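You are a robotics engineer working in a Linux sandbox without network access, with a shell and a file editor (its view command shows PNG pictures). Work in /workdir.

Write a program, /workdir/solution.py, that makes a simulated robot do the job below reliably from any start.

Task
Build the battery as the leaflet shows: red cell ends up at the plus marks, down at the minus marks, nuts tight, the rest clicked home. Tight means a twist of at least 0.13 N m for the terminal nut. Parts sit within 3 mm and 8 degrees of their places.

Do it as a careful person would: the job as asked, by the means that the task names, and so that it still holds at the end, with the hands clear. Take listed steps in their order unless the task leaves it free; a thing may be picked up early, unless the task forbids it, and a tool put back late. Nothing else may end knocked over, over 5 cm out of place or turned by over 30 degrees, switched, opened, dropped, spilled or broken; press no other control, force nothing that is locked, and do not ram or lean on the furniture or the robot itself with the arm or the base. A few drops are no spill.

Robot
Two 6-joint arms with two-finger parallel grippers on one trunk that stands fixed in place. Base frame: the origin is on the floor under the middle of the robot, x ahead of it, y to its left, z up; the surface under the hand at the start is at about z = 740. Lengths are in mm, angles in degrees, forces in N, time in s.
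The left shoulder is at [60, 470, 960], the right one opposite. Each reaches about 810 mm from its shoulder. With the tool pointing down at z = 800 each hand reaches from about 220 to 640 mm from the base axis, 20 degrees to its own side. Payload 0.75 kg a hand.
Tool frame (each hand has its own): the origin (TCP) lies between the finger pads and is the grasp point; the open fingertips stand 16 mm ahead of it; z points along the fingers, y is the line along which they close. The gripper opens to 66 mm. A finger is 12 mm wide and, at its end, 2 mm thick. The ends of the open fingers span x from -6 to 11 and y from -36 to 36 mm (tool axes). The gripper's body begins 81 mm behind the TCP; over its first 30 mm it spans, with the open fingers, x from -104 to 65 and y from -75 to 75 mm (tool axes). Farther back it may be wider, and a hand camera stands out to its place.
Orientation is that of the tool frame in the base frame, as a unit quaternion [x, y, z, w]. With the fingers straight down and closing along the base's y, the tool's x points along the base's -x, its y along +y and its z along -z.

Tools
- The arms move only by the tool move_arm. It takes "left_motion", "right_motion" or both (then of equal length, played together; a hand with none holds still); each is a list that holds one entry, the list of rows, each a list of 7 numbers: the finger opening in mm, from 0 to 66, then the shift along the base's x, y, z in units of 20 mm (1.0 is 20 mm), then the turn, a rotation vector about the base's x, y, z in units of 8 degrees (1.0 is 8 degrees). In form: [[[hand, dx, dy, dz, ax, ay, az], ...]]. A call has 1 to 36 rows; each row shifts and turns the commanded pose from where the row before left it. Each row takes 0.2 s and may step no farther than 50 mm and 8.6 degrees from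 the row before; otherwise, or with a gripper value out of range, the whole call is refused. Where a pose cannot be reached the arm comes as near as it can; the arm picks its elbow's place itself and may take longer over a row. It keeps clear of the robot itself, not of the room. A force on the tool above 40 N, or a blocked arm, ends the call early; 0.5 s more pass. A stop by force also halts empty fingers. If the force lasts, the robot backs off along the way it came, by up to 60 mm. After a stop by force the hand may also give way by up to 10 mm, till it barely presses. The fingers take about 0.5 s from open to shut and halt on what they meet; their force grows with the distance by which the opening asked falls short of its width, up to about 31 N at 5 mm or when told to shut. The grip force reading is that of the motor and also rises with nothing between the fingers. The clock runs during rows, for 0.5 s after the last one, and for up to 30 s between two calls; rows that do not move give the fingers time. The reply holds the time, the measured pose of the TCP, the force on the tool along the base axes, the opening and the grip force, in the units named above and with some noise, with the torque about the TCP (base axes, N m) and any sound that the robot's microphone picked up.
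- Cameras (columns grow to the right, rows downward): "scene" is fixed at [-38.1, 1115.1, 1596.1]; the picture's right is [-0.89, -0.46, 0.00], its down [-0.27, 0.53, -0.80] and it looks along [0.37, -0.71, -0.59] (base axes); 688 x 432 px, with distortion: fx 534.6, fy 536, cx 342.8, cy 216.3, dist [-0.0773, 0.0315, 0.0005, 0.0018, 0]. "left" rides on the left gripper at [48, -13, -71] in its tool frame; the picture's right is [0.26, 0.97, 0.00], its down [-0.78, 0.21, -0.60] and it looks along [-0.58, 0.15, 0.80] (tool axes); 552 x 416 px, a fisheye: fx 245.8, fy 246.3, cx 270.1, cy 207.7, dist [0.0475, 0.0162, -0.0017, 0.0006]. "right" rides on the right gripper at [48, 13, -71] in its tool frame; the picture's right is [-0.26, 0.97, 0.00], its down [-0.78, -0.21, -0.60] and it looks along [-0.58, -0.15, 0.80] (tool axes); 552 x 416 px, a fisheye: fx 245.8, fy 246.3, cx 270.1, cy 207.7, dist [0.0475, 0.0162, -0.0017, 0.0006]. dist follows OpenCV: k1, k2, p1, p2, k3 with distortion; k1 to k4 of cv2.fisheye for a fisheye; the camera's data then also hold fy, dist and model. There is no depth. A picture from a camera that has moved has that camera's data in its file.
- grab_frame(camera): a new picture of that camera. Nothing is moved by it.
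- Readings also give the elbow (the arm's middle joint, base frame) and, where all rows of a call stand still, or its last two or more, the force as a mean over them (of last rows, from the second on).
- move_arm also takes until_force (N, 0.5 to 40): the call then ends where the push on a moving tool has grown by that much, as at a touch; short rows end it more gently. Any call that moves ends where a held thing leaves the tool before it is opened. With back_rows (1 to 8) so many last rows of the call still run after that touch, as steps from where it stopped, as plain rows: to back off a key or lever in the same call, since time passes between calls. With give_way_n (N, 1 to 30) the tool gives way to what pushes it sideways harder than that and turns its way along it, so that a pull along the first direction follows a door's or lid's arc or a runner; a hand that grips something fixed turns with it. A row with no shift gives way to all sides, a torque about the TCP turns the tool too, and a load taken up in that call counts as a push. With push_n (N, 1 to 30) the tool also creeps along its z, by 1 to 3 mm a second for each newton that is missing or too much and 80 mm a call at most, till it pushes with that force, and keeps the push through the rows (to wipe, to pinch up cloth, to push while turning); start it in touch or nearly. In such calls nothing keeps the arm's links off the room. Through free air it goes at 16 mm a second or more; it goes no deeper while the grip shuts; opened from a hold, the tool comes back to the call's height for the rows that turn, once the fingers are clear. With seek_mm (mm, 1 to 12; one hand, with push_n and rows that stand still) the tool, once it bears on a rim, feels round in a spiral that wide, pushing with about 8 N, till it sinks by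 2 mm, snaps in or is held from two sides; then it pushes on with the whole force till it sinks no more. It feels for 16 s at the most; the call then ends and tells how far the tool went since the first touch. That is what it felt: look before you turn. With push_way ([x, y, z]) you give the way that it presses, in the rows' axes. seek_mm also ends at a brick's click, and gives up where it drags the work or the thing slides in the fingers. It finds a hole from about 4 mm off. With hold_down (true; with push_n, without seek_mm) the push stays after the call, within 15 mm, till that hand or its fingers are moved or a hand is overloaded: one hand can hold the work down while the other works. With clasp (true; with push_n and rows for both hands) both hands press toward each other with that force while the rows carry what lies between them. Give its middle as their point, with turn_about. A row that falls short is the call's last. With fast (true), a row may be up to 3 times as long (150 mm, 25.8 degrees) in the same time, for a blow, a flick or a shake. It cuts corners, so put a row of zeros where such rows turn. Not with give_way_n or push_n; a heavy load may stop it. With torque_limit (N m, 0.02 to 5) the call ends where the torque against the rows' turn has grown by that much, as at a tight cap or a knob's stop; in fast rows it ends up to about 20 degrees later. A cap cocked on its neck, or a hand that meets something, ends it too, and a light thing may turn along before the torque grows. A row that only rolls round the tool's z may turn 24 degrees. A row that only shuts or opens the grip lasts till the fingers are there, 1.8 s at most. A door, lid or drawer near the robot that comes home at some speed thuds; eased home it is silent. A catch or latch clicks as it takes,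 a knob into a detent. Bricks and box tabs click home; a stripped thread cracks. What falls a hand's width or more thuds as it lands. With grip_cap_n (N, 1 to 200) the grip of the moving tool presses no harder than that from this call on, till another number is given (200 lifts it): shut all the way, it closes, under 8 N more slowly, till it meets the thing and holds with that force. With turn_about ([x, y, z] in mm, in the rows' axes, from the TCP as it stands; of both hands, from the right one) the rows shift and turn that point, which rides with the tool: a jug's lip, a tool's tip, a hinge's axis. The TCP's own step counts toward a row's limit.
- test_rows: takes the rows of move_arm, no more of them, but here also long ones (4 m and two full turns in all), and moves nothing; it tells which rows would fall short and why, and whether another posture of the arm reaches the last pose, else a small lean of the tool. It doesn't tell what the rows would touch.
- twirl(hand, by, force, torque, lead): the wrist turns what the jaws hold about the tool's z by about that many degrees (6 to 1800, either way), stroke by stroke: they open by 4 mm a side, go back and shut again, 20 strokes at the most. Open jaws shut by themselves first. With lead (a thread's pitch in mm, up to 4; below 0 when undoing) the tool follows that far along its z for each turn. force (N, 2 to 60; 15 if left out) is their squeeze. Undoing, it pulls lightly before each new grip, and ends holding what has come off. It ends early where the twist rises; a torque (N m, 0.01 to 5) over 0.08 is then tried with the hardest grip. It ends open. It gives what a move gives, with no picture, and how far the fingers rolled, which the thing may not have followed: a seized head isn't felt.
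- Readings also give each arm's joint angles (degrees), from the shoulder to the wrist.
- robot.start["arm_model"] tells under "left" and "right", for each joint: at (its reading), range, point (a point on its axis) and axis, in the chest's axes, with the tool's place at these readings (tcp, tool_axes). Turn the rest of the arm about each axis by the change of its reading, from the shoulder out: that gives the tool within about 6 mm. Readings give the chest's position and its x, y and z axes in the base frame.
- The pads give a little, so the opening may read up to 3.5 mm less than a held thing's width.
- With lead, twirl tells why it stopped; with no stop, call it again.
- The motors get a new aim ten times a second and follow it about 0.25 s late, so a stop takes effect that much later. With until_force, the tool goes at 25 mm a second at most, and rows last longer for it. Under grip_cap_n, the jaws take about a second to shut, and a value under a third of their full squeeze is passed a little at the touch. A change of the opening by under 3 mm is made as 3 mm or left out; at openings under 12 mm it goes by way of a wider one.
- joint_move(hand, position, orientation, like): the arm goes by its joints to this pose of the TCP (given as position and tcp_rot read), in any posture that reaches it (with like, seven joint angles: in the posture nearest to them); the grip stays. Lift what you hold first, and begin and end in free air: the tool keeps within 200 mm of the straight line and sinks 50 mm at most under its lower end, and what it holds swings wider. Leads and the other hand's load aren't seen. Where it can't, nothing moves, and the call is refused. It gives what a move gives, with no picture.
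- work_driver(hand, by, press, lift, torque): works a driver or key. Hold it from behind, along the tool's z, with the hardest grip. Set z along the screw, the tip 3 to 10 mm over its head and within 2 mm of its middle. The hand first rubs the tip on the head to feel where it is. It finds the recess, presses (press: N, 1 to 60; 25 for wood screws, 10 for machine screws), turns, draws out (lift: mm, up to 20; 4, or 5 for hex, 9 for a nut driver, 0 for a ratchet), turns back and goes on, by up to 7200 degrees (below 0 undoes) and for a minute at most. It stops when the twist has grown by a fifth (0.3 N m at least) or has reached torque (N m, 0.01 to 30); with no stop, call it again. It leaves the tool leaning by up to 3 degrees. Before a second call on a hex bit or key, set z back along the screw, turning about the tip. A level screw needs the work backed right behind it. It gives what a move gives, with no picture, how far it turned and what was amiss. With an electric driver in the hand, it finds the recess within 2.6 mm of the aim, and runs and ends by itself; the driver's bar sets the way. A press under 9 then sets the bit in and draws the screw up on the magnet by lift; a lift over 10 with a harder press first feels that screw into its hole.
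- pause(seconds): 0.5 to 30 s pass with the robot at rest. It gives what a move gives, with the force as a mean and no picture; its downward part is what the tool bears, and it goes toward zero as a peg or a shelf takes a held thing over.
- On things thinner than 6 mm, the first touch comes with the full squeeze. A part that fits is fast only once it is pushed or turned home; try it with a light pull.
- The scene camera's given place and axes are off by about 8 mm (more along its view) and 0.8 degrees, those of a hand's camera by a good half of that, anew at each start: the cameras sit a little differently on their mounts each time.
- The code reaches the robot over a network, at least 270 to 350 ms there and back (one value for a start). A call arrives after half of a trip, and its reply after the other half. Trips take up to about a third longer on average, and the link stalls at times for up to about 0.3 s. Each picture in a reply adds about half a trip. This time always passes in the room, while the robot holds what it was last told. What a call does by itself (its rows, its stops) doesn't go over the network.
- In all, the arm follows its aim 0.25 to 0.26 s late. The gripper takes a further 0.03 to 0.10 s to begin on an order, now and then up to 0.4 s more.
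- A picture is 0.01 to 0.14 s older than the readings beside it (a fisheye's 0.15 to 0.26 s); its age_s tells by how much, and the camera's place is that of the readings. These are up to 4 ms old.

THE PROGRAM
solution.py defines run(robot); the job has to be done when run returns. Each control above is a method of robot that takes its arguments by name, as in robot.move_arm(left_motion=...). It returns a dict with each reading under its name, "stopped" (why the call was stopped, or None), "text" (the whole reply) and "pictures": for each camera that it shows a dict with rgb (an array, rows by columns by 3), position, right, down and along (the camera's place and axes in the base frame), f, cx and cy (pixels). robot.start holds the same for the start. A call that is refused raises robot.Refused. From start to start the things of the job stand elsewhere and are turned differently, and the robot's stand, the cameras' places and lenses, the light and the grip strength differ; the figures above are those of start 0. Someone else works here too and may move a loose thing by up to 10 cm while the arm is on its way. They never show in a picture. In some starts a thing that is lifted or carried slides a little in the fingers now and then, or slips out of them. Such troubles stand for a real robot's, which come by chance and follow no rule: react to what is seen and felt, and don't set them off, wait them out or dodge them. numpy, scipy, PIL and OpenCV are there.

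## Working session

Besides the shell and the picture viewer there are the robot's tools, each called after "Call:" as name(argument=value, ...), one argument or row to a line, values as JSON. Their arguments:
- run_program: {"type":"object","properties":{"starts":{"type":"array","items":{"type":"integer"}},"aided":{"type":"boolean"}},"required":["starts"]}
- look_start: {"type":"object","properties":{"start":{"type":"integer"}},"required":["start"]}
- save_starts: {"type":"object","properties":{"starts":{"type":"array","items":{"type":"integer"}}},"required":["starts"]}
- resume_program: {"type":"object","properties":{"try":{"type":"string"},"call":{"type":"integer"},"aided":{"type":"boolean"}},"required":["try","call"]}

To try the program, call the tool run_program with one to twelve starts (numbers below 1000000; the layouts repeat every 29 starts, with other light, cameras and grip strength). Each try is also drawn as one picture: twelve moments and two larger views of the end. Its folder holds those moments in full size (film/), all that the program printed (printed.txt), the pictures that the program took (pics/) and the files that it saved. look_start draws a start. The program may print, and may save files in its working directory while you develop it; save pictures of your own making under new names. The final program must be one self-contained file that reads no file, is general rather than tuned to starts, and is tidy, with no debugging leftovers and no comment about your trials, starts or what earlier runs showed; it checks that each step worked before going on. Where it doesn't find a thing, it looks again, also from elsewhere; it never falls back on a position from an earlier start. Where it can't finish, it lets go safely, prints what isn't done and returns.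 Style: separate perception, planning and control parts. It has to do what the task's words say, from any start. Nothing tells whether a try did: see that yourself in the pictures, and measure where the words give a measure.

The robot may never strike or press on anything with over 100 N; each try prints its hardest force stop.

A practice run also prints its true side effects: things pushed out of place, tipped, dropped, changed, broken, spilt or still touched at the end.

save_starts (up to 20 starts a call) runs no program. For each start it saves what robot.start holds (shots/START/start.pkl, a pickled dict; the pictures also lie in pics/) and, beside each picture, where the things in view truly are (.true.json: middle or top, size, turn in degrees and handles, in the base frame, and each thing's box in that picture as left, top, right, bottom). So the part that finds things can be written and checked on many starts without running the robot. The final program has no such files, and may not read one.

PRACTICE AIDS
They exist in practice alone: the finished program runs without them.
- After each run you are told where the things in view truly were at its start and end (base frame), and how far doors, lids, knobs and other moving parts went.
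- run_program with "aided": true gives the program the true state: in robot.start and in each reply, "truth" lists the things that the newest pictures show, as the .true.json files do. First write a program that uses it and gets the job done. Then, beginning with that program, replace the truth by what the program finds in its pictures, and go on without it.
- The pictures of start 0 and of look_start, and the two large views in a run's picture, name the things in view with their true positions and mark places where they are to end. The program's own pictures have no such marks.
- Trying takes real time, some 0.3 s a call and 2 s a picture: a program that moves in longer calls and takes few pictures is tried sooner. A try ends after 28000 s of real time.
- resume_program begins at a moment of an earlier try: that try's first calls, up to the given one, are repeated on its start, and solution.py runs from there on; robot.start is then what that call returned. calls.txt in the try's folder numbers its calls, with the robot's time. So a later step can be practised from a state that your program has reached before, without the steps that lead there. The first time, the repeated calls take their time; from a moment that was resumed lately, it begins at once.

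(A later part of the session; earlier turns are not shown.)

Call:
run_program(
  starts=[0],
  aided=true,
)

```text
start 0: the program ran to its end; ended at 16 s after 13 calls; force stops 0; side effects: none; picture: runs/004_start0/film.png
truly, at the start (base frame, mm): battery housing middle [363.0, 224.0, 786.0], turned 1.0 degrees; battery cell middle [334.0, 442.0, 775.0], turned -61.0 degrees; battery cell middle [444.0, 400.0, 779.0], turned -90.0 degrees; battery cell middle [444.0, 350.0, 779.0], turned -90.0 degrees; battery cell middle [340.0, 360.0, 775.0], turned 100.0 degrees; battery cell middle [505.0, 535.0, 775.0], turned 25.0 degrees; battery cell middle [496.0, 400.0, 779.0], turned -90.0 degrees; battery cell middle [496.0, 350.0, 779.0], turned -90.0 degrees; battery cell middle [557.0, 213.0, 775.0], turned -99.0 degrees; cell spacer middle [638.0, 341.0, 759.0], turned 91.0 degrees; copper contact disc middle [399.0, 109.0, 746.0], turned -145.0 degrees; copper contact disc middle [622.0, -243.0, 746.0], turned -76.0 degrees; terminal nut middle [353.0, -29.0, 747.0], turned -117.0 degrees; terminal nut middle [376.0, -106.0, 747.0], turned 106.0 degrees; battery cover middle [583.0, 112.0, 755.0], turned 22.0 degrees; balance board middle [571.0, -166.0, 762.0], turned -106.0 degrees
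truly, at the end (base frame, mm): battery housing middle [363.0, 224.0, 786.0], turned 1.0 degrees; battery cell middle [334.0, 442.0, 775.0], turned -61.0 degrees; battery cell middle [444.0, 400.0, 779.0], turned -90.0 degrees; battery cell middle [444.0, 350.0, 779.0], turned -90.0 degrees; battery cell middle [340.0, 360.0, 775.0], turned 100.0 degrees; battery cell middle [505.0, 535.0, 775.0], turned 25.0 degrees; battery cell middle [496.0, 400.0, 779.0], turned -90.0 degrees; battery cell middle [496.0, 350.0, 779.0], turned -90.0 degrees; battery cell middle [557.0, 213.0, 775.0], turned -99.0 degrees; cell spacer middle [638.0, 341.0, 759.0], turned 91.0 degrees; copper contact disc middle [399.0, 109.0, 746.0], turned -145.0 degrees; copper contact disc middle [622.0, -243.0, 746.0], turned -76.0 degrees; terminal nut middle [353.0, -29.0, 747.0], turned -117.0 degrees; terminal nut middle [376.0, -106.0, 747.0], turned 106.0 degrees; battery cover middle [583.0, 112.0, 755.0], turned 22.0 degrees; balance board middle [571.0, -166.0, 762.0], turned -106.0 degrees
eft_moment', 'left_grip_width', 'left_gripper_force', 'left_joint angles', 'left_elbow', 'right_position', 'right_tcp_rot', 'right_force', 'right_mean force', 'right_moment', 'right_grip_width', 'right_gripper_force', 'right_joint angles', 'right_elbow', "left joints allow a turn about the tool's z of", 'chest position', 'chest axes', 'truth', 'pictures']
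t: 12.5
left_position: [273.1, 286.7, 996.8]
left_tcp_rot: [0.0, 1.0, 0.0, 0.004]
left_force: [4.0, -2.2, 0.8]
left_mean force: [3.92, -2.16, 0.85]
left_moment: [-0.04, -0.07, -0.08]
left_grip_width: 65.9
left_gripper_force: 0.1
left_joint angles: [40.9, -13.5, 0.0, 116.8, -0.3, 76.4, 40.9]
left_elbow: [51.1, 477.9, 1266.1]
right_position: [349.0, -35.7, 962.3]
right_tcp_rot: [-0.004, 1.0, -0.011, -0.007]
right_force: [-0.2, -2.1, 0.0]
right_mean force: [-1.18, -1.65, -0.39]
right_moment: [0.04, -0.01, -0.01]
right_grip_width: 65.9
right_gripper_force: 0.0
right_joint angles: [56.4, 36.6, 0.0, 54.0, 0.0, 90.9, 55.9]
right_elbow: [186.0, -281.0, 1164.8]
left joints allow a turn about the tool's z of: [210.0, -130.0]
chest position: [0.1, 0.1, 960.2]
chest axes: [[1.0, 0.0, 0.0], [0.0, 1.0, 0.0], [0.0, 0.0, 1.0]]
--- [380. 224. 880.] 1.0030856132507324 [] ['stopped', 'text', 't', 'left_position', 'left_tcp_rot', 'left_force', 'left_mean force', 'left_moment', 'left_grip_width', 'left_gripper_force', 'left_joint angles', 'left_elbow', 'right_position', 'right_tcp_rot', 'right_force', 'right_mean force', 'right_moment', 'right_grip_width', 'right_gripper_force', 'right_joint angles', 'right_elbow', "left joints allow a turn about the tool's z of", 'chest position', 'chest axes', 'truth', 'pictures']
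t: 14.8
left_position: [289.5, 285.0, 930.1]
left_tcp_rot: [0.003, 1.0, -0.004, 0.009]
left_force: [-0.3, -1.8, 2.8]
left_mean force: [-0.01, -1.03, 1.91]
left_moment: [0.05, 0.08, 0.05]
left_grip_width: 65.9
left_gripper_force: 0.1
left_joint angles: [39.1, -6.8, 0.0, 123.6, -0.3, 62.2, 38.9]
left_elbow: [78.2, 455.0, 1265.0]
right_position: [349.1, -35.7, 962.3]
right_tcp_rot: [-0.004, 1.0, -0.011, -0.007]
right_force: [-1.2, -1.8, -0.7]
right_mean force: [-1.03, -1.41, -0.2]
right_moment: [0.07, -0.04, 0.02]
right_grip_width: 65.9
right_gripper_force: 0.0
right_joint angles: [56.4, 36.6, 0.0, 54.0, 0.0, 90.9, 55.9]
right_elbow: [186.0, -281.0, 1164.8]
left joints allow a turn about the tool's z of: [210.0, -130.0]
chest position: [0.1, 0.1, 960.2]
chest axes: [[1.0, 0.0, 0.0], [0.0, 1.0, 0.0], [0.0, 0.0, 1.0]]
```

```bash
cd /workdir; ls -R runs/004_start0; cat runs/004_start0/calls.txt | cut -c1-200; head -c 1500 runs/004_start0/printed.txt; grep -v "^right\|^chest\|^---" runs/004_start0/printed.txt | sed -n 20,110p | cut -c1-250 | grep -v "force\|moment\|elbow\|grip"
```

```text
runs/004_start0:
calls.txt
film
film.png
pics
printed.txt
solution.py

runs/004_start0/film:
00_0s.png
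01_0s.png
02_7s.png
03_7s.png
04_7s.png
05_12s.png
06_12s.png
07_16s.png
08_16s.png
09_16s.png
10_16s.png
11_16s.png

runs/004_start0/pics:
000_left.json
000_left.png
000_right.json
000_right.png
000_scene.json
000_scene.png
002_left.json
002_left.png
004_left.json
004_left.png
007_left.json
007_left.png
009_left.json
009_left.png
012_left.json
012_left.png
014_left.json
014_left.png
015_scene.json
015_scene.png
1 2.7 s move_arm
2 3.0 s grab_frame
3 4.4 s move_arm
4 4.7 s grab_frame
5 6.7 s move_arm
6 6.9 s grab_frame
7 8.4 s move_arm
8 8.7 s grab_frame
9 12.5 s move_arm
10 12.8 s grab_frame
11 14.8 s move_arm
12 15.1 s grab_frame
13 15.5 s grab_frame
/workdir/runs/004_start0 ['.link', 'solution.py', 'printed.txt', 'pics'] 3.13.15 (main, Aug  5 2026, 12:25:43) [GCC 15.3.0] 2
['Refused', 'start']
['shots', 'solution.py', 'tmp', 'pics', 'start0', 'runs']
--- [ 520.  130. 1050.] 1.6563458442687988 [] ['stopped', 'text', 't', 'left_position', 'left_tcp_rot', 'left_force', 'left_mean force', 'left_moment', 'left_grip_width', 'left_gripper_force', 'left_joint angles', 'left_elbow', 'right_position', 'right_tcp_rot', 'right_force', 'right_mean force', 'right_moment', 'right_grip_width', 'right_gripper_force', 'right_joint angles', 'right_elbow', "left joints allow a turn about the tool's z of", 'chest position', 'chest axes', 'truth', 'pictures']
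t: 2.7
left_position: [519.9, 132.7, 1045.7]
left_tcp_rot: [0.001, 0.985, 0.002, 0.17]
left_force: [-9.4, 8.2, -4.4]
left_mean force: [-7.86, 7.16, -3.78]
left_moment: [-0.07, 0.01, -0.03]
left_grip_width: 65.9
left_gripper_force: 0.0
left_joint angles: [40.7, 36.5, 0.0, 40.4, -12.8, 88.3, 39.2]
left_elbow: [232.0, 322.1, 1166.1]
right_position: [349.0, -36.0, 962.2]
right_tcp_rot: [-0.004, 1.0, -0.011, -0.007]
right_force: [-1.8, -2.5, -0.1]
right_mean force: [-1.67, -3.21, -0.83]
right_moment: [0.07, -0.05, 0.01]
right_grip_width: 65.9
right_gripper_force: 0.0
right_joint angles: [56.4, 36.6, 0.0, 54.1, 0.0, 90.8, 55.9]
right_elbow: [186.0, -281.0, 1164.8]
left joints allow a turn about the tool's z of: [210.0, -130.0]
chest position: [0.1, 0.1, 960.2]
chest axes: [[1.0, 0.0, 0.0], [0.left_joint angles: [37.9, 52.2, 0.0, 15.9, -12.3, 96.4, 34.9]
left hand out of reach, approached as far as the arm can: row 2 (row 2: the arm is stretched; short by 11.0 mm and 0.0 degrees)
left joints allow a turn about the tool's z of: [210.0, -140.0]
t: 6.7
left_position: [602.1, 201.2, 978.2]
left_tcp_rot: [-0.001, 0.987, 0.005, 0.162]
left_joint angles: [29.5, 44.1, 0.0, 39.5, -9.7, 80.5, 29.9]
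left joints allow a turn about the tool's z of: [200.0, -140.0]
t: 8.4
left_position: [599.9, 163.0, 990.9]
left_tcp_rot: [0.005, 0.986, 0.002, 0.169]
left_joint angles: [33.0, 55.7, 0.0, 14.9, -10.5, 92.9, 30.3]
left hand out of reach, approached as far as the arm can: row 2 (row 2: the arm is stretched; short by 12.0 mm and 0.0 degrees)
left joints allow a turn about the tool's z of: [200.0, -140.0]
t: 12.5
left_position: [273.1, 286.7, 996.8]
left_tcp_rot: [0.0, 1.0, 0.0, 0.004]
left_joint angles: [40.9, -13.5, 0.0, 116.8, -0.3, 76.4, 40.9]
left joints allow a turn about the tool's z of: [210.0, -130.0]
t: 14.8
left_position: [289.5, 285.0, 930.1]
left_tcp_rot: [0.003, 1.0, -0.004, 0.009]
left_joint angles: [39.1, -6.8, 0.0, 123.6, -0.3, 62.2, 38.9]
left joints allow a turn about the tool's z of: [210.0, -130.0]
```

```bash
cd /workdir; python3 -c "
from PIL import Image
im=Image.open('runs/004_start0/pics/007_left.png').rotate(180).resize((1656,1248),Image.LANCZOS); im.save('tmp/a.png')
"
```

```text
(no output)
```

View /workdir/tmp/a.png

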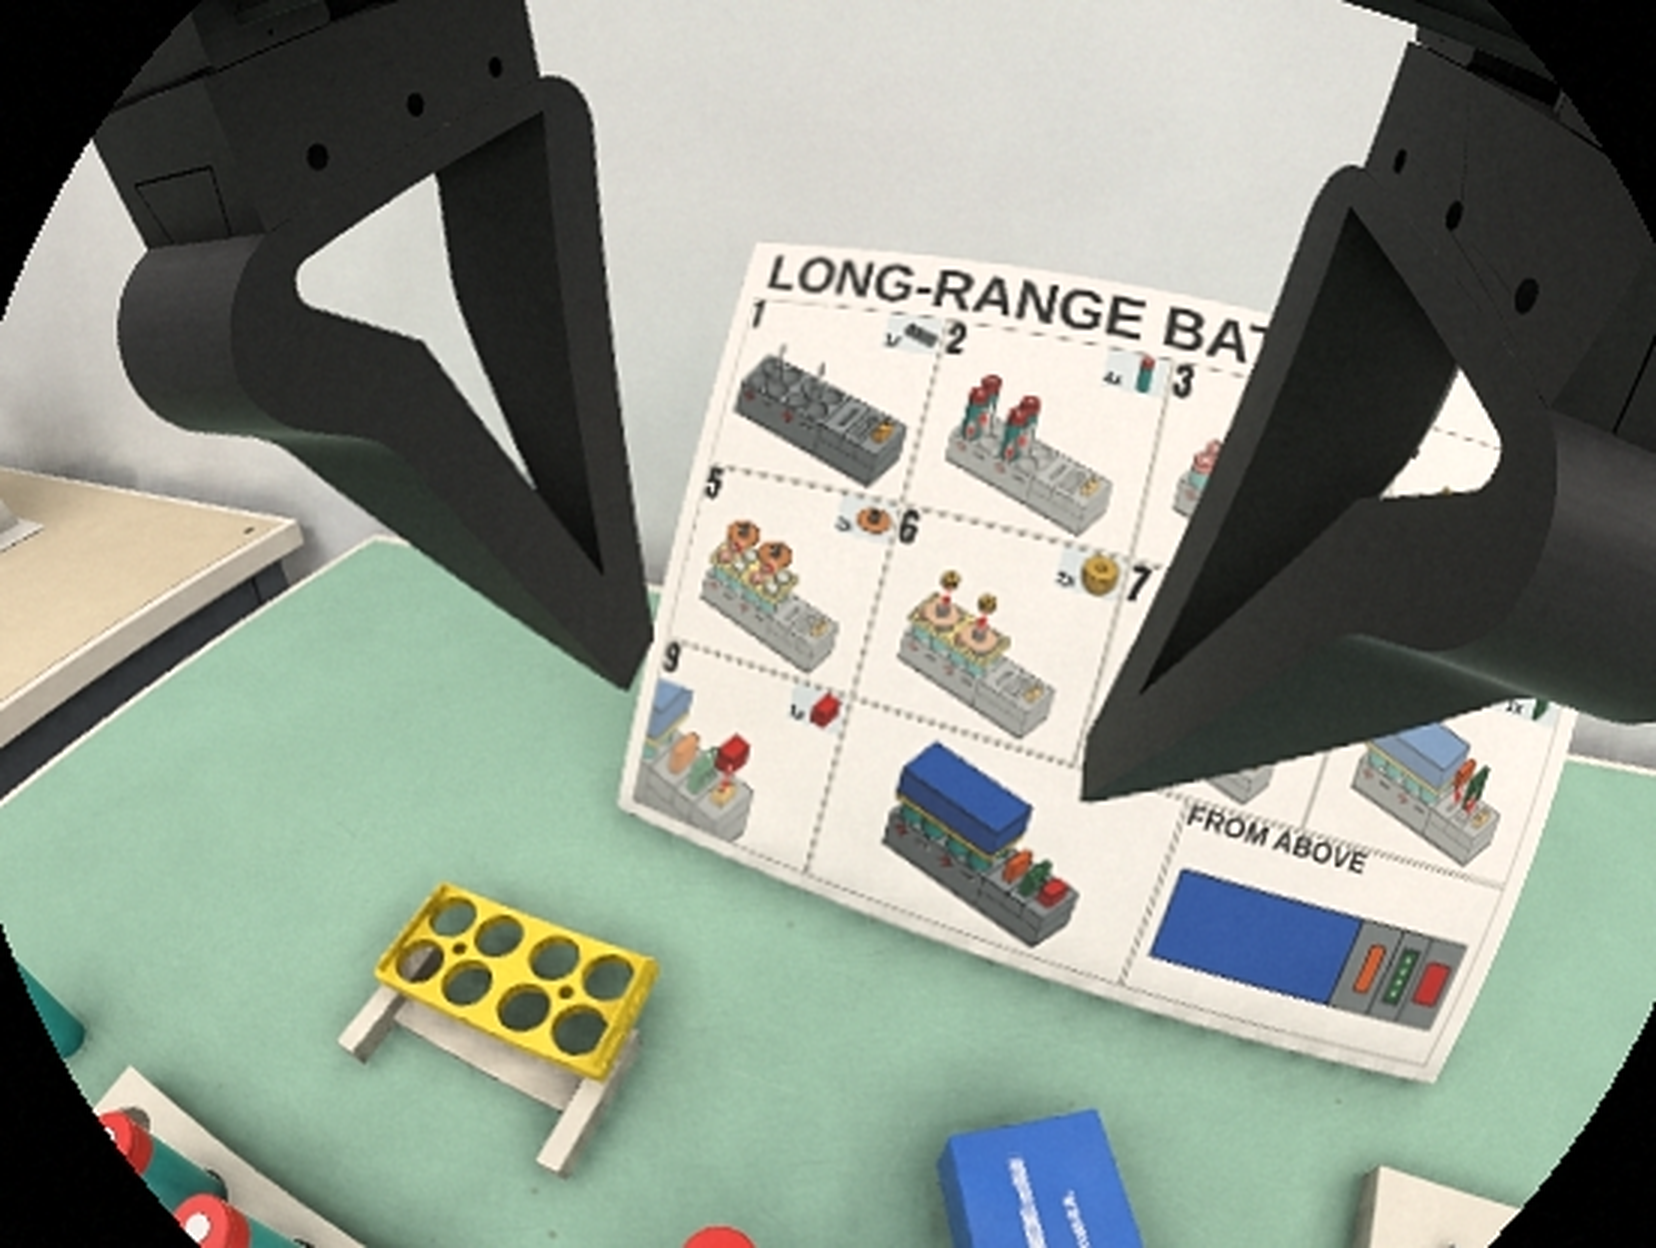

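```bash
cd /workdir; mkdir -p dev; cat > dev/x.py <<'E'
"""exploration helpers"""
import numpy as np, time, json, pickle
from scipy.spatial.transform import Rotation as Rot
D=np.diag([-1.,1,-1])
SH={'left':np.array([60,470,960.]),'right':np.array([60,-470,960.])}
L1,L2,L3,OFF=305.9,300.,199.7,11.24
CAMP={'left':np.array([48,-13,-71.]),'right':np.array([48,13,-71.])}
def rv(v): return Rot.from_rotvec(np.array(v,float),degrees=True).as_matrix()
def rz(a): return rv([0,0,a])
def ry(a): return rv([0,a,0])
def rx(a): return rv([a,0,0])
def logr(R): return Rot.from_matrix(R).as_rotvec(degrees=True)
def reach(h,p,R):
    w=p-R[:,2]*L3-SH[h]; r=np.hypot(w[0],w[1]); d=np.linalg.norm(w)
    if d>L1+L2-3: return False
    a=np.degrees(np.arctan2(r,w[2])-np.arccos((L1**2+d*d-L2**2)/(2*L1*d)))-OFF
    return a<69
class X:
    def __init__(s,robot):
        s.r=robot; s.o=robot.start; s.P={}; s.R={}; s.g={}
        for h in SH: s.sync(h); s.g[h]=min(66,s.o[h+'_grip_width']+.1)
        s.log=[]
    def pos(s,h): return np.array(s.o[h+'_position'],float)
    def rot(s,h): return Rot.from_quat(s.o[h+'_tcp_rot']).as_matrix()
    def sync(s,h): s.P[h]=s.pos(h); s.R[h]=s.rot(h)
    def extra(s):
        return [l for l in s.o['text'].split('\n') if not l.startswith(('left_','right_','chest','t:','left joints','right joints'))]
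    def show(s,h,tag=''):
        o=s.o
        print(tag,h,'t',o['t'],'p',s.pos(h),'err',np.round(s.pos(h)-s.P[h],1),np.round(logr(s.rot(h)@s.R[h].T),1),'F',o.get(h+'_mean force',o[h+'_force']),'w',o[h+'_grip_width'],o[h+'_gripper_force'],o['stopped'],s.extra())
    def go(s,h,p=None,R=None,g=None,step=35,tail=2,quiet=False,**k):
        p=s.P[h] if p is None else np.array(p,float); R=s.R[h] if R is None else R
        if g is not None: s.g[h]=g
        d=p-s.P[h]; w=logr(R@s.R[h].T)
        n=int(max(np.ceil(np.linalg.norm(d)/step),np.ceil(np.linalg.norm(w)/8),1))
        rows=[[s.g[h],*(d/n/20),*(w/n/8)]]*n+[[s.g[h],0,0,0,0,0,0]]*tail
        s.o=s.r.move_arm(**{h+'_motion':[[list(map(float,x)) for x in rows]]},**k)
        s.P[h]=p; s.R[h]=R
        if not quiet: s.show(h)
        if s.o['stopped'] or 'out of reach' in s.o['text']: s.sync(h)
        return s.o
    def pic(s,c,tag=''):
        t=time.time(); o=s.r.grab_frame(camera=c)
        s.log.append((tag,c,o)); return o
    def save(s): pickle.dump(s.log,open('log.pkl','wb'))
    def look(s,h,t,dist,yaw,tilt,tag='',off=10):
        """put target t on a ray 'off' degrees above picture middle; tilt leans the fingers along heading yaw"""
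        R=rz(yaw)@ry(-tilt)@D
        a=np.radians(36-off); ray=R@np.array([-np.sin(a),(0.1 if h=='left' else -.1),np.cos(a)]); ray/=np.linalg.norm(ray)
        p=np.array(t)-ray*dist-R@CAMP[h]
        if not reach(h,p,R): print('unreachable',tag,p); return
        s.go(h,p,R); return s.pic(h,tag)
E
cat > solution.py <<'E'
import sys; sys.path.insert(0,'/workdir/dev')
from x import *
def run(robot):
    x=X(robot)
    x.go('right',[330,-300,1000],D)
    x.go('left',[520,200,1000],ry(-20)@D)
    x.look('left',[790,220,850],150,-10,35,'leaf')
    x.look('left',[790,150,850],150,-20,35,'leaf')
    x.look('left',[790,80,850],170,-25,40,'leaf')
    x.go('left',[520,250,950],ry(-20)@D)
    x.look('left',[638,341,760],130,0,0,'spacer')
    x.go('left',[520,300,950],D)
    x.look('left',[340,224,786],170,0,-15,'housing')
    x.look('left',[340,224,786],140,-90,-5,'housing')
    x.look('left',[420,224,786],130,-90,-10,'housing')
    x.look('left',[420,224,786],120,-90,20,'housing')
    x.go('left',[400,300,1000],D)
    x.pic('scene')
    o=x.look('right',[450,-300,745],220,0,-10,'over')
    print(o['truth'])
    x.look('right',[353,-29,745],130,45,0,'nut')
    x.go('right',[400,-200,900])
    x.look('right',[571,-166,762],140,-16,0,'board')
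    x.look('right',[622,-243,746],130,20,0,'disc')
    x.go('right',[400,-200,900])
    x.save()
E
```

```text
(no output)
```

Call:
run_program(
  starts=[0],
  aided=true,
)

```text
start 0: the program ran to its end; ended at 45 s after 26 calls; force stops 0; side effects: none; picture: runs/005_start0/film.png
truly, at the start (base frame, mm): battery housing middle [363.0, 224.0, 786.0], turned 1.0 degrees; battery cell middle [334.0, 442.0, 775.0], turned -61.0 degrees; battery cell middle [444.0, 400.0, 779.0], turned -90.0 degrees; battery cell middle [444.0, 350.0, 779.0], turned -90.0 degrees; battery cell middle [340.0, 360.0, 775.0], turned 100.0 degrees; battery cell middle [505.0, 535.0, 775.0], turned 25.0 degrees; battery cell middle [496.0, 400.0, 779.0], turned -90.0 degrees; battery cell middle [496.0, 350.0, 779.0], turned -90.0 degrees; battery cell middle [557.0, 213.0, 775.0], turned -99.0 degrees; cell spacer middle [638.0, 341.0, 759.0], turned 91.0 degrees; copper contact disc middle [399.0, 109.0, 746.0], turned -145.0 degrees; copper contact disc middle [622.0, -243.0, 746.0], turned -76.0 degrees; terminal nut middle [353.0, -29.0, 747.0], turned -117.0 degrees; terminal nut middle [376.0, -106.0, 747.0], turned 106.0 degrees; battery cover middle [583.0, 112.0, 755.0], turned 22.0 degrees; balance board middle [571.0, -166.0, 762.0], turned -106.0 degrees
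truly, at the end (base frame, mm): battery housing middle [390.0, 218.0, 786.0], turned 1.0 degrees; battery cell middle [334.0, 442.0, 775.0], turned -61.0 degrees; battery cell middle [444.0, 400.0, 779.0], turned -90.0 degrees; battery cell middle [444.0, 350.0, 779.0], turned -90.0 degrees; battery cell middle [340.0, 360.0, 775.0], turned 100.0 degrees; battery cell middle [505.0, 535.0, 775.0], turned 25.0 degrees; battery cell middle [496.0, 400.0, 779.0], turned -90.0 degrees; battery cell middle [496.0, 350.0, 779.0], turned -90.0 degrees; battery cell middle [557.0, 213.0, 775.0], turned -99.0 degrees; cell spacer middle [638.0, 341.0, 759.0], turned 91.0 degrees; copper contact disc middle [399.0, 109.0, 746.0], turned -145.0 degrees; copper contact disc middle [622.0, -243.0, 746.0], turned -76.0 degrees; terminal nut middle [353.0, -29.0, 747.0], turned -117.0 degrees; terminal nut middle [376.0, -106.0, 747.0], turned 106.0 degrees; battery cover middle [583.0, 112.0, 755.0], turned 22.0 degrees; balance board middle [571.0, -166.0, 762.0], turned -106.0 degrees
 -90.0, 'tilt': 0, 'foot_top_z': [744.0, 814.0]}, {'name': 'battery cell', 'centre': [444.0, 350.0, 779.0], 'size': [21.0, 21.0, 70.0], 'yaw': -90.0, 'tilt': 0, 'foot_top_z': [744.0, 814.0]}, {'name': 'battery cell', 'centre': [340.0, 360.0, 775.0], 'size': [21.0, 21.0, 70.0], 'yaw': 100.0, 'tilt': 0, 'foot_top_z': [740.0, 810.0]}, {'name': 'battery cell', 'centre': [505.0, 535.0, 775.0], 'size': [21.0, 21.0, 70.0], 'yaw': 25.0, 'tilt': 0, 'foot_top_z': [740.0, 810.0]}, {'name': 'battery cell', 'centre': [496.0, 400.0, 779.0], 'size': [21.0, 21.0, 70.0], 'yaw': -90.0, 'tilt': 0, 'foot_top_z': [744.0, 814.0]}, {'name': 'battery cell', 'centre': [496.0, 350.0, 779.0], 'size': [21.0, 21.0, 70.0], 'yaw':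 -90.0, 'tilt': 0, 'foot_top_z': [744.0, 814.0]}, {'name': 'battery cell', 'centre': [557.0, 213.0, 775.0], 'size': [21.0, 21.0, 70.0], 'yaw': -99.0, 'tilt': 0, 'foot_top_z': [740.0, 810.0]}, {'name': 'cell spacer', 'centre': [638.0, 341.0, 759.0], 'size': [112.0, 55.0, 13.0], 'yaw': 91.0, 'tilt': 0, 'foot_top_z': [753.0, 766.0]}, {'name': 'copper contact disc', 'centre': [399.0, 109.0, 746.0], 'size': [45.0, 45.0, 11.0], 'yaw': -145.0, 'tilt': 0, 'foot_top_z': [740.0, 751.0]}, {'name': 'copper contact disc', 'centre': [622.0, -243.0, 746.0], 'size': [45.0, 45.0, 11.0], 'yaw': -76.0, 'tilt': 0, 'foot_top_z': [740.0, 751.0]}, {'name': 'terminal nut', 'centre': [353.0, -29.0, 747.0], 'size': [19.0, 19.0, 14.0], 'yaw': -117.0, 'tilt': 0, 'foot_top_z': [740.0, 754.0]}, {'name': 'terminal nut', 'centre': [376.0, -106.0, 747.0], 'size': [19.0, 19.0, 14.0], 'yaw': 106.0, 'tilt': 0, 'foot_top_z': [740.0, 754.0]}, {'name': 'battery cover', 'centre': [583.0, 112.0, 755.0], 'size': [112.0, 55.0, 30.0], 'yaw': 22.0, 'tilt': 0, 'foot_top_z': [740.0, 770.0]}, {'name': 'balance board', 'centre': [571.0, -166.0, 762.0], 'size': [8.0, 32.0, 42.0], 'yaw': -106.0, 'tilt': 0, 'foot_top_z': [741.0, 783.0]}]
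 right t 33.7 p [343.1 -40.8 792. ] err [-3.8 -5.6  1.7] [ 0.6  1.3 -0.3] F [-4.46, -5.85, 0.77] w 65.9 0.0 None []
 right t 36.6 p [ 398.4 -199.4  898.7] err [-1.6  0.6 -1.3] [ 0.5  1.8 -0.3] F [5.53, 4.14, -1.01] w 65.9 0.0 None []
 right t 39.4 p [ 553.2 -163.4  816. ] err [-5.5 -1.9 -0.2] [0.5 0.  0.5] F [-9.89, -5.98, 0.73] w 65.9 0.1 None []
 right t 42.1 p [ 608.3 -246.1  789.6] err [-5.5 -0.1 -1.7] [ 0.6  1.2 -0.2] F [-11.86, -5.01, 0.93] w 65.9 0.1 None []
 right t 45.1 p [ 401.9 -198.7  899.4] err [ 1.9  1.3 -0.6] [0.5 1.  0. ] F [5.35, 4.27, -0.69] w 65.9 0.1 None []
```

```bash
cd /workdir; grep -v "^\[{" runs/005_start0/printed.txt | cut -c1-220; cat > dev/mont.py <<'E'
import sys
from PIL import Image, ImageDraw
def mont(files,out='/workdir/tmp/a.png',cols=2,scale=1.6,rot=0,crop=None):
    ims=[Image.open(f).convert('RGB') for f in files]
    if crop: ims=[i.crop(crop) for i in ims]
    ims=[i.rotate(rot).resize((int(i.width*scale),int(i.height*scale)),Image.LANCZOS) for i in ims]
    w=max(i.width for i in ims);h=max(i.height for i in ims)
    W=Image.new('RGB',(w*cols,h*((len(ims)+cols-1)//cols)))
    for k,i in enumerate(ims):
        ImageDraw.Draw(i).text((4,4),files[k].split('/')[-1],fill=(255,0,255))
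        W.paste(i,((k%cols)*w,(k//cols)*h))
    W.save(out)
E
ls runs/005_start0/pics/*.png; python3 -c "
import sys,glob; sys.path.insert(0,'dev')
from mont import *
f=sorted(glob.glob('runs/005_start0/pics/*.png'))[3:]
mont(f[:4],rot=180)
"
```

```text
 right t 2.7 p [ 331.2 -296.5 1006. ] err [1.2 3.5 6. ] [ 0.7  0.1 -0.1] F [4.08, 3.16, 1.35] w 65.9 0.0 None []
 left t 5.1 p [517.9 203.9 994.9] err [-2.1  3.9 -5.1] [0.3 0.5 0.1] F [-5.9, 4.55, -2.17] w 65.9 0.0 None []
unreachable leaf [739.934173   226.87269342 891.73241415]
unreachable leaf [741.8882161  165.46212139 891.73241415]
unreachable leaf [722.97869717 106.93212462 895.26672451]
 left t 6.9 p [518.1 250.2 939.9] err [ -1.9   0.2 -10.1] [ 0.6  0.9 -0. ] F [6.55, -4.42, -0.47] w 65.9 0.1 None []
 left t 9.3 p [624.3 342.9 800.7] err [-5.   1.8 -4.6] [-0.2  0.5  0.3] F [-10.46, 2.15, 0.64] w 65.9 0.1 None []
 left t 12.2 p [520.3 302.5 938.7] err [  0.3   2.5 -11.3] [0.1 1.  0.2] F [8.55, -2.47, 0.07] w 65.9 0.1 None []
 left t 14.8 p [336.6 221.7 865.7] err [ 0.9  1.6 -5.3] [0.6 0.2 0. ] F [5.04, -3.41, -1.67] w 65.9 0.0 None []
 left t 18.8 p [338.6 236.3 837.8] err [-0.5  4.  -3.3] [0.1 1.8 0.7] F [5.25, -3.35, -1.85] w 65.9 0.0 None []
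 left t 21.1 p [410.8 224.8 831.5] err [-9.3  0.1 -0.6] [-0.2  1.9 -0.2] F [-7.25, 3.4, 2.1] w 65.9 0.0 None []
 left t 23.5 p [416.9 241.  812.1] err [-4.2  0.5 -6.5] [-0.   2.3 -0.1] F [5.34, -3.35, -2.74] w 65.9 0.1 None []
 left t 27.6 p [398.2 302.6 991.5] err [-1.8  2.6 -8.5] [0.6 1.3 0.1] F [0.12, 0.56, -3.08] w 65.9 0.0 None []
 right t 30.3 p [ 420.4 -289.7  882.4] err [-4.2  1.4  5.2] [ 0.7  0.2 -0.4] F [-5.37, -2.15, -0.59] w 65.9 0.0 None []
 right t 33.7 p [343.1 -40.8 792. ] err [-3.8 -5.6  1.7] [ 0.6  1.3 -0.3] F [-4.46, -5.85, 0.77] w 65.9 0.0 None []
 right t 36.6 p [ 398.4 -199.4  898.7] err [-1.6  0.6 -1.3] [ 0.5  1.8 -0.3] F [5.53, 4.14, -1.01] w 65.9 0.0 None []
 right t 39.4 p [ 553.2 -163.4  816. ] err [-5.5 -1.9 -0.2] [0.5 0.  0.5] F [-9.89, -5.98, 0.73] w 65.9 0.1 None []
 right t 42.1 p [ 608.3 -246.1  789.6] err [-5.5 -0.1 -1.7] [ 0.6  1.2 -0.2] F [-11.86, -5.01, 0.93] w 65.9 0.1 None []
 right t 45.1 p [ 401.9 -198.7  899.4] err [ 1.9  1.3 -0.6] [0.5 1.  0. ] F [5.35, 4.27, -0.69] w 65.9 0.1 None []
runs/005_start0/pics/000_left.png
runs/005_start0/pics/000_right.png
runs/005_start0/pics/000_scene.png
runs/005_start0/pics/006_left.png
runs/005_start0/pics/010_left.png
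runs/005_start0/pics/013_left.png
runs/005_start0/pics/015_left.png
runs/005_start0/pics/017_left.png
runs/005_start0/pics/020_scene.png
runs/005_start0/pics/022_right.png
runs/005_start0/pics/025_right.png
runs/005_start0/pics/029_right.png
runs/005_start0/pics/031_right.png
```

View /workdir/tmp/a.png

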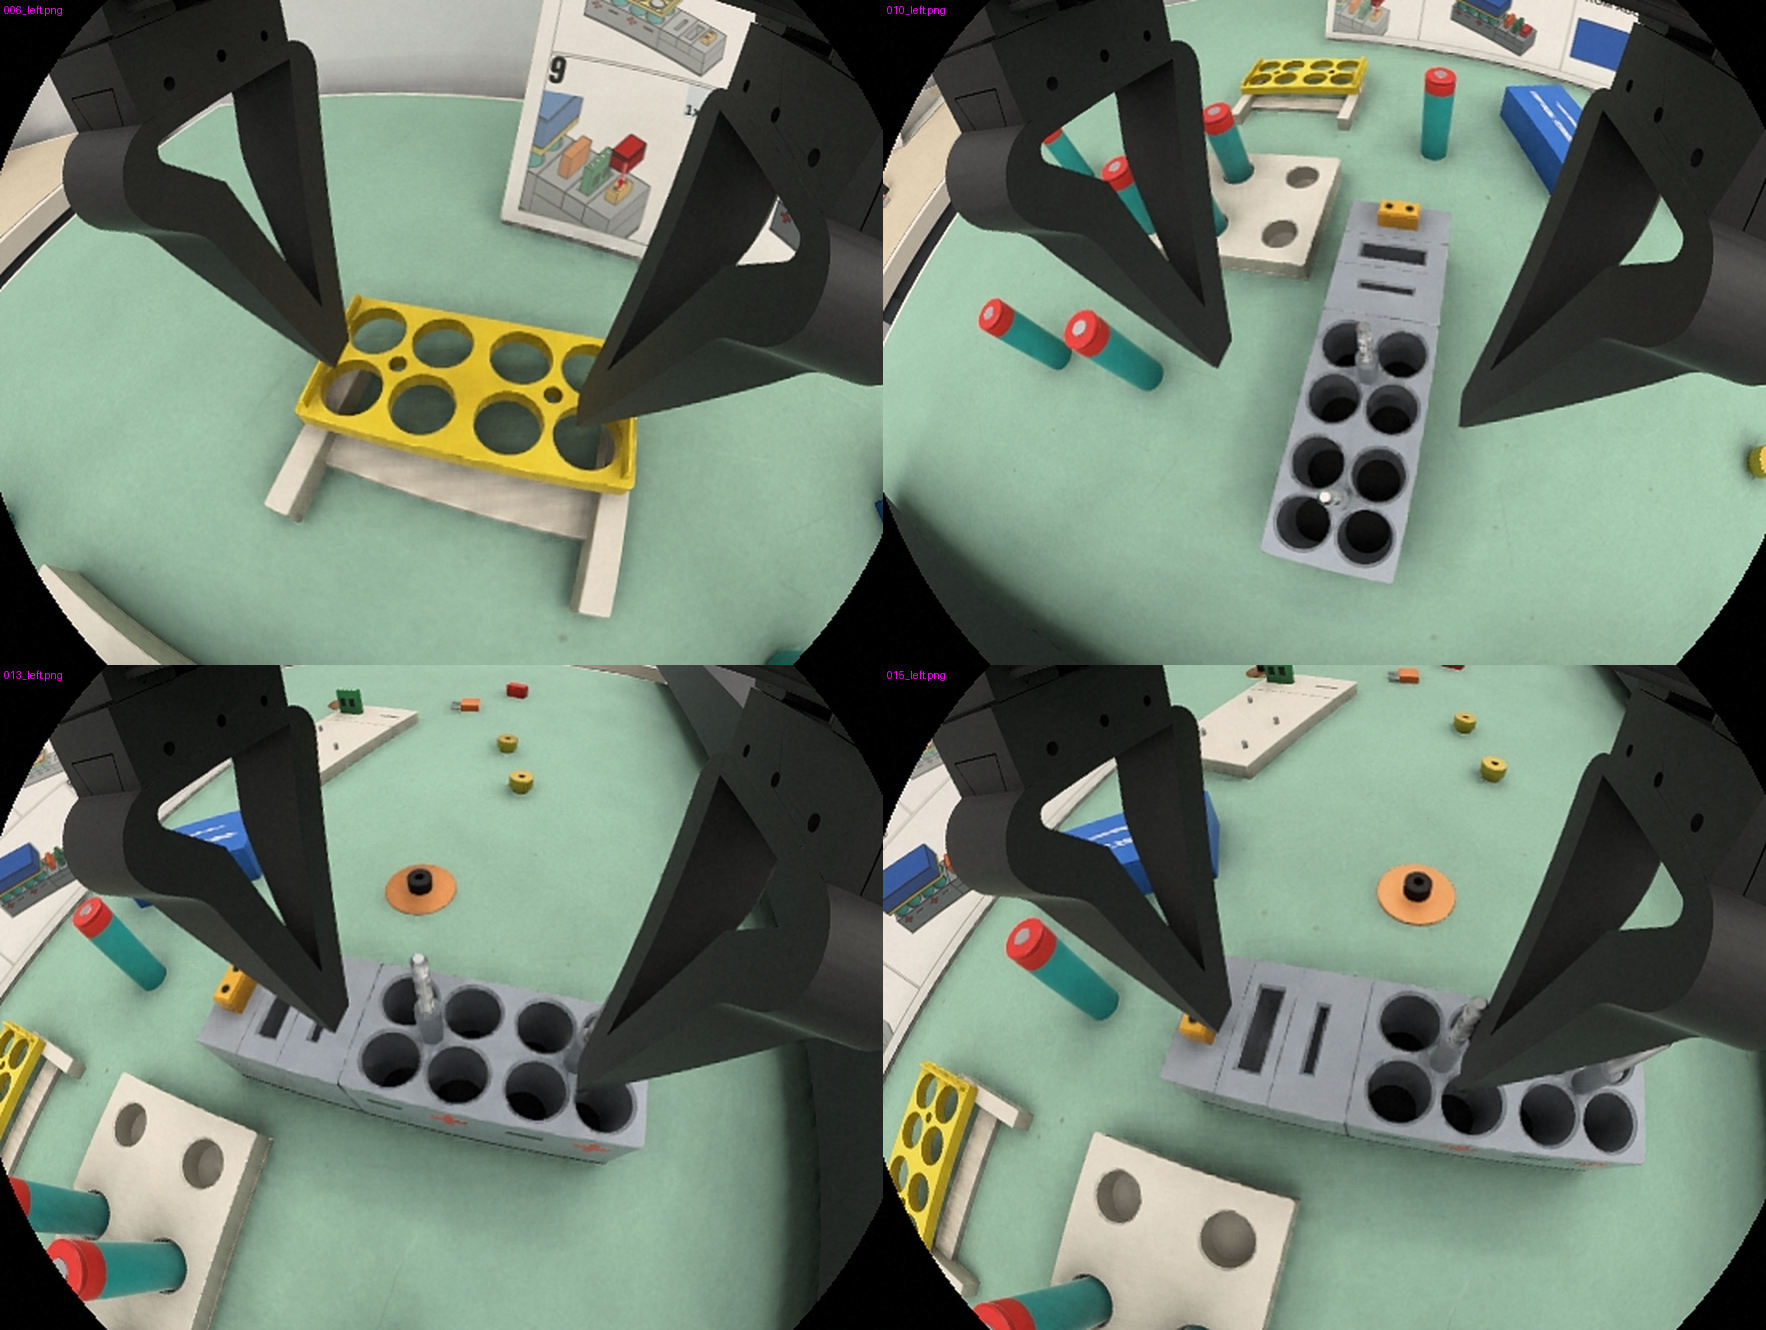

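```bash
cd /workdir; python3 -c "
import sys,glob; sys.path.insert(0,'dev')
from mont import *
f=sorted(glob.glob('runs/005_start0/pics/*.png'))[3:]
mont(f[6:],rot=180)
"; grep "^\[{" runs/005_start0/printed.txt | python3 -c "
import sys,ast
print([t['name'] for t in ast.literal_eval(sys.stdin.read())])"
```

```text
['battery housing', 'battery cell', 'battery cell', 'battery cell', 'battery cell', 'battery cell', 'battery cell', 'battery cell', 'battery cell', 'cell spacer', 'copper contact disc', 'copper contact disc', 'terminal nut', 'terminal nut', 'battery cover', 'balance board']
```

View /workdir/tmp/a.png

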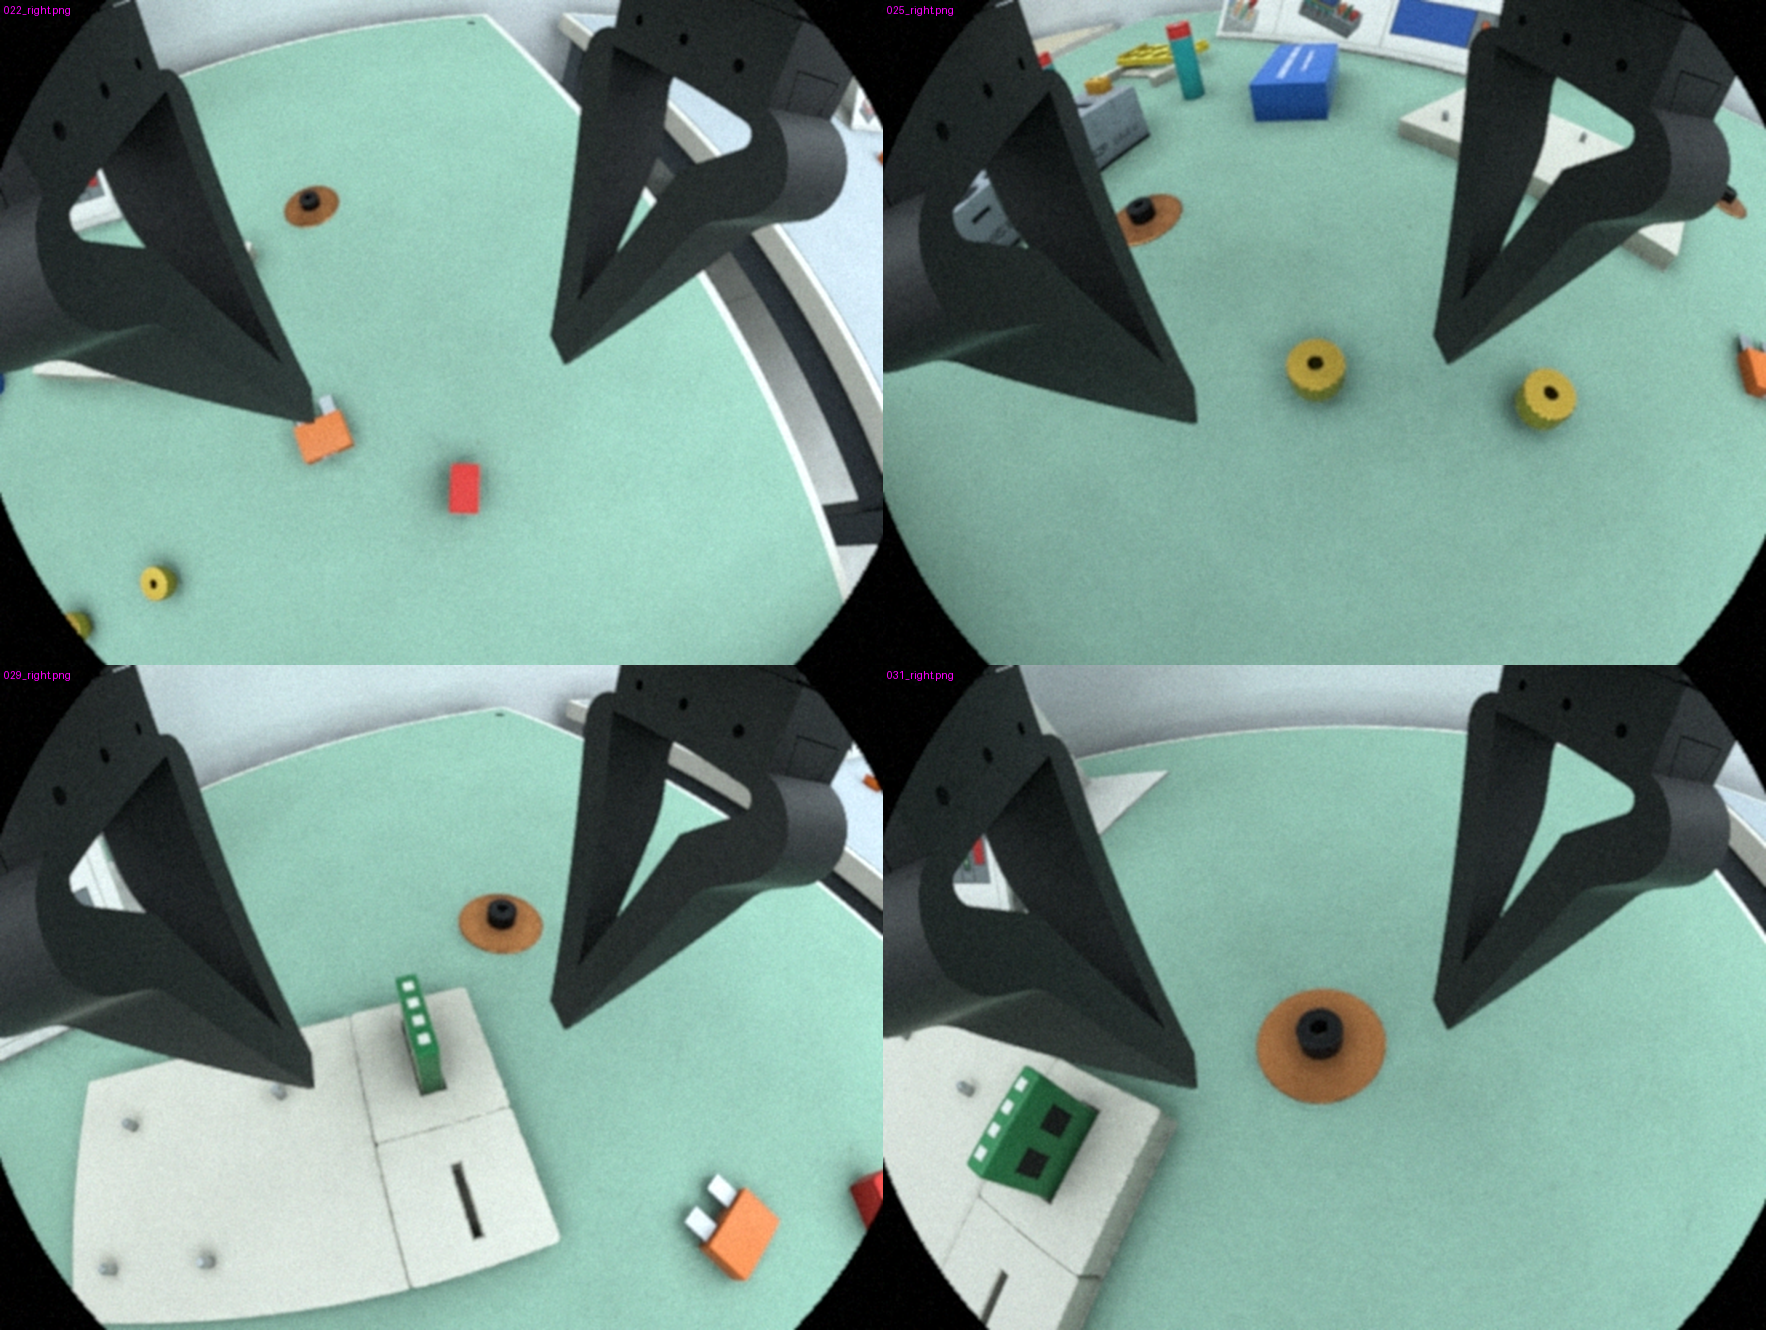

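```bash
cd /workdir; cat > dev/cam.py <<'E'
import numpy as np, cv2
def axes(c): return np.column_stack([c['right'],c['down'],c['along']])
def proj_cam(c,X):
    X=np.asarray(X,float); k=c['dist']
    if c['model']=='fisheye':
        r=np.hypot(X[...,0],X[...,1]); th=np.arctan2(r,X[...,2]); t2=th*th
        s=th*(1+t2*(k[0]+t2*(k[1]+t2*(k[2]+t2*k[3]))))/np.maximum(r,1e-9)
        x,y=X[...,0]*s,X[...,1]*s
    else:
        a,b=X[...,0]/X[...,2],X[...,1]/X[...,2]; r2=a*a+b*b; f=1+r2*(k[0]+r2*(k[1]+r2*k[4]))
        x=a*f+2*k[2]*a*b+k[3]*(r2+2*a*a); y=b*f+k[2]*(r2+2*b*b)+2*k[3]*a*b
    return np.stack([c['f']*x+c['cx'],c['fy']*y+c['cy']],-1)
def proj(c,X): return proj_cam(c,(np.asarray(X,float)-c['position'])@axes(c))
def ortho(c,x0,x1,y0,y1,z,res):
    xs=np.arange(x1,x0,-res); ys=np.arange(y1,y0,-res)
    G=np.stack([*np.meshgrid(xs,ys,indexing='ij'),np.full((len(xs),len(ys)),z)],-1)
    uv=proj(c,G).astype(np.float32)
    return cv2.remap(c['rgb'],uv[...,0],uv[...,1],cv2.INTER_CUBIC)
E
python3 - <<'E'
import sys,pickle; sys.path.insert(0,'/workdir/dev')
from cam import *
T=[]
for s in range(29):
    d=pickle.load(open(f'/workdir/shots/{s}/start.pkl','rb'))
    im=ortho(d['pictures']['scene'],180,800,-600,200,747,2.0).astype(float)
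    im=np.clip(im*150/np.median(im[...,1]),0,255).astype(np.uint8)
    cv2.putText(im,str(s),(5,20),0,.7,(255,0,255),2); T.append(im)
T.append(T[0]*0)
W=np.vstack([np.hstack(T[i*5:i*5+5]) for i in range(6)])
cv2.imwrite('/workdir/tmp/a.png',W[...,::-1]); print(W.shape)
E
```

```text
(1860, 2000, 3)
```

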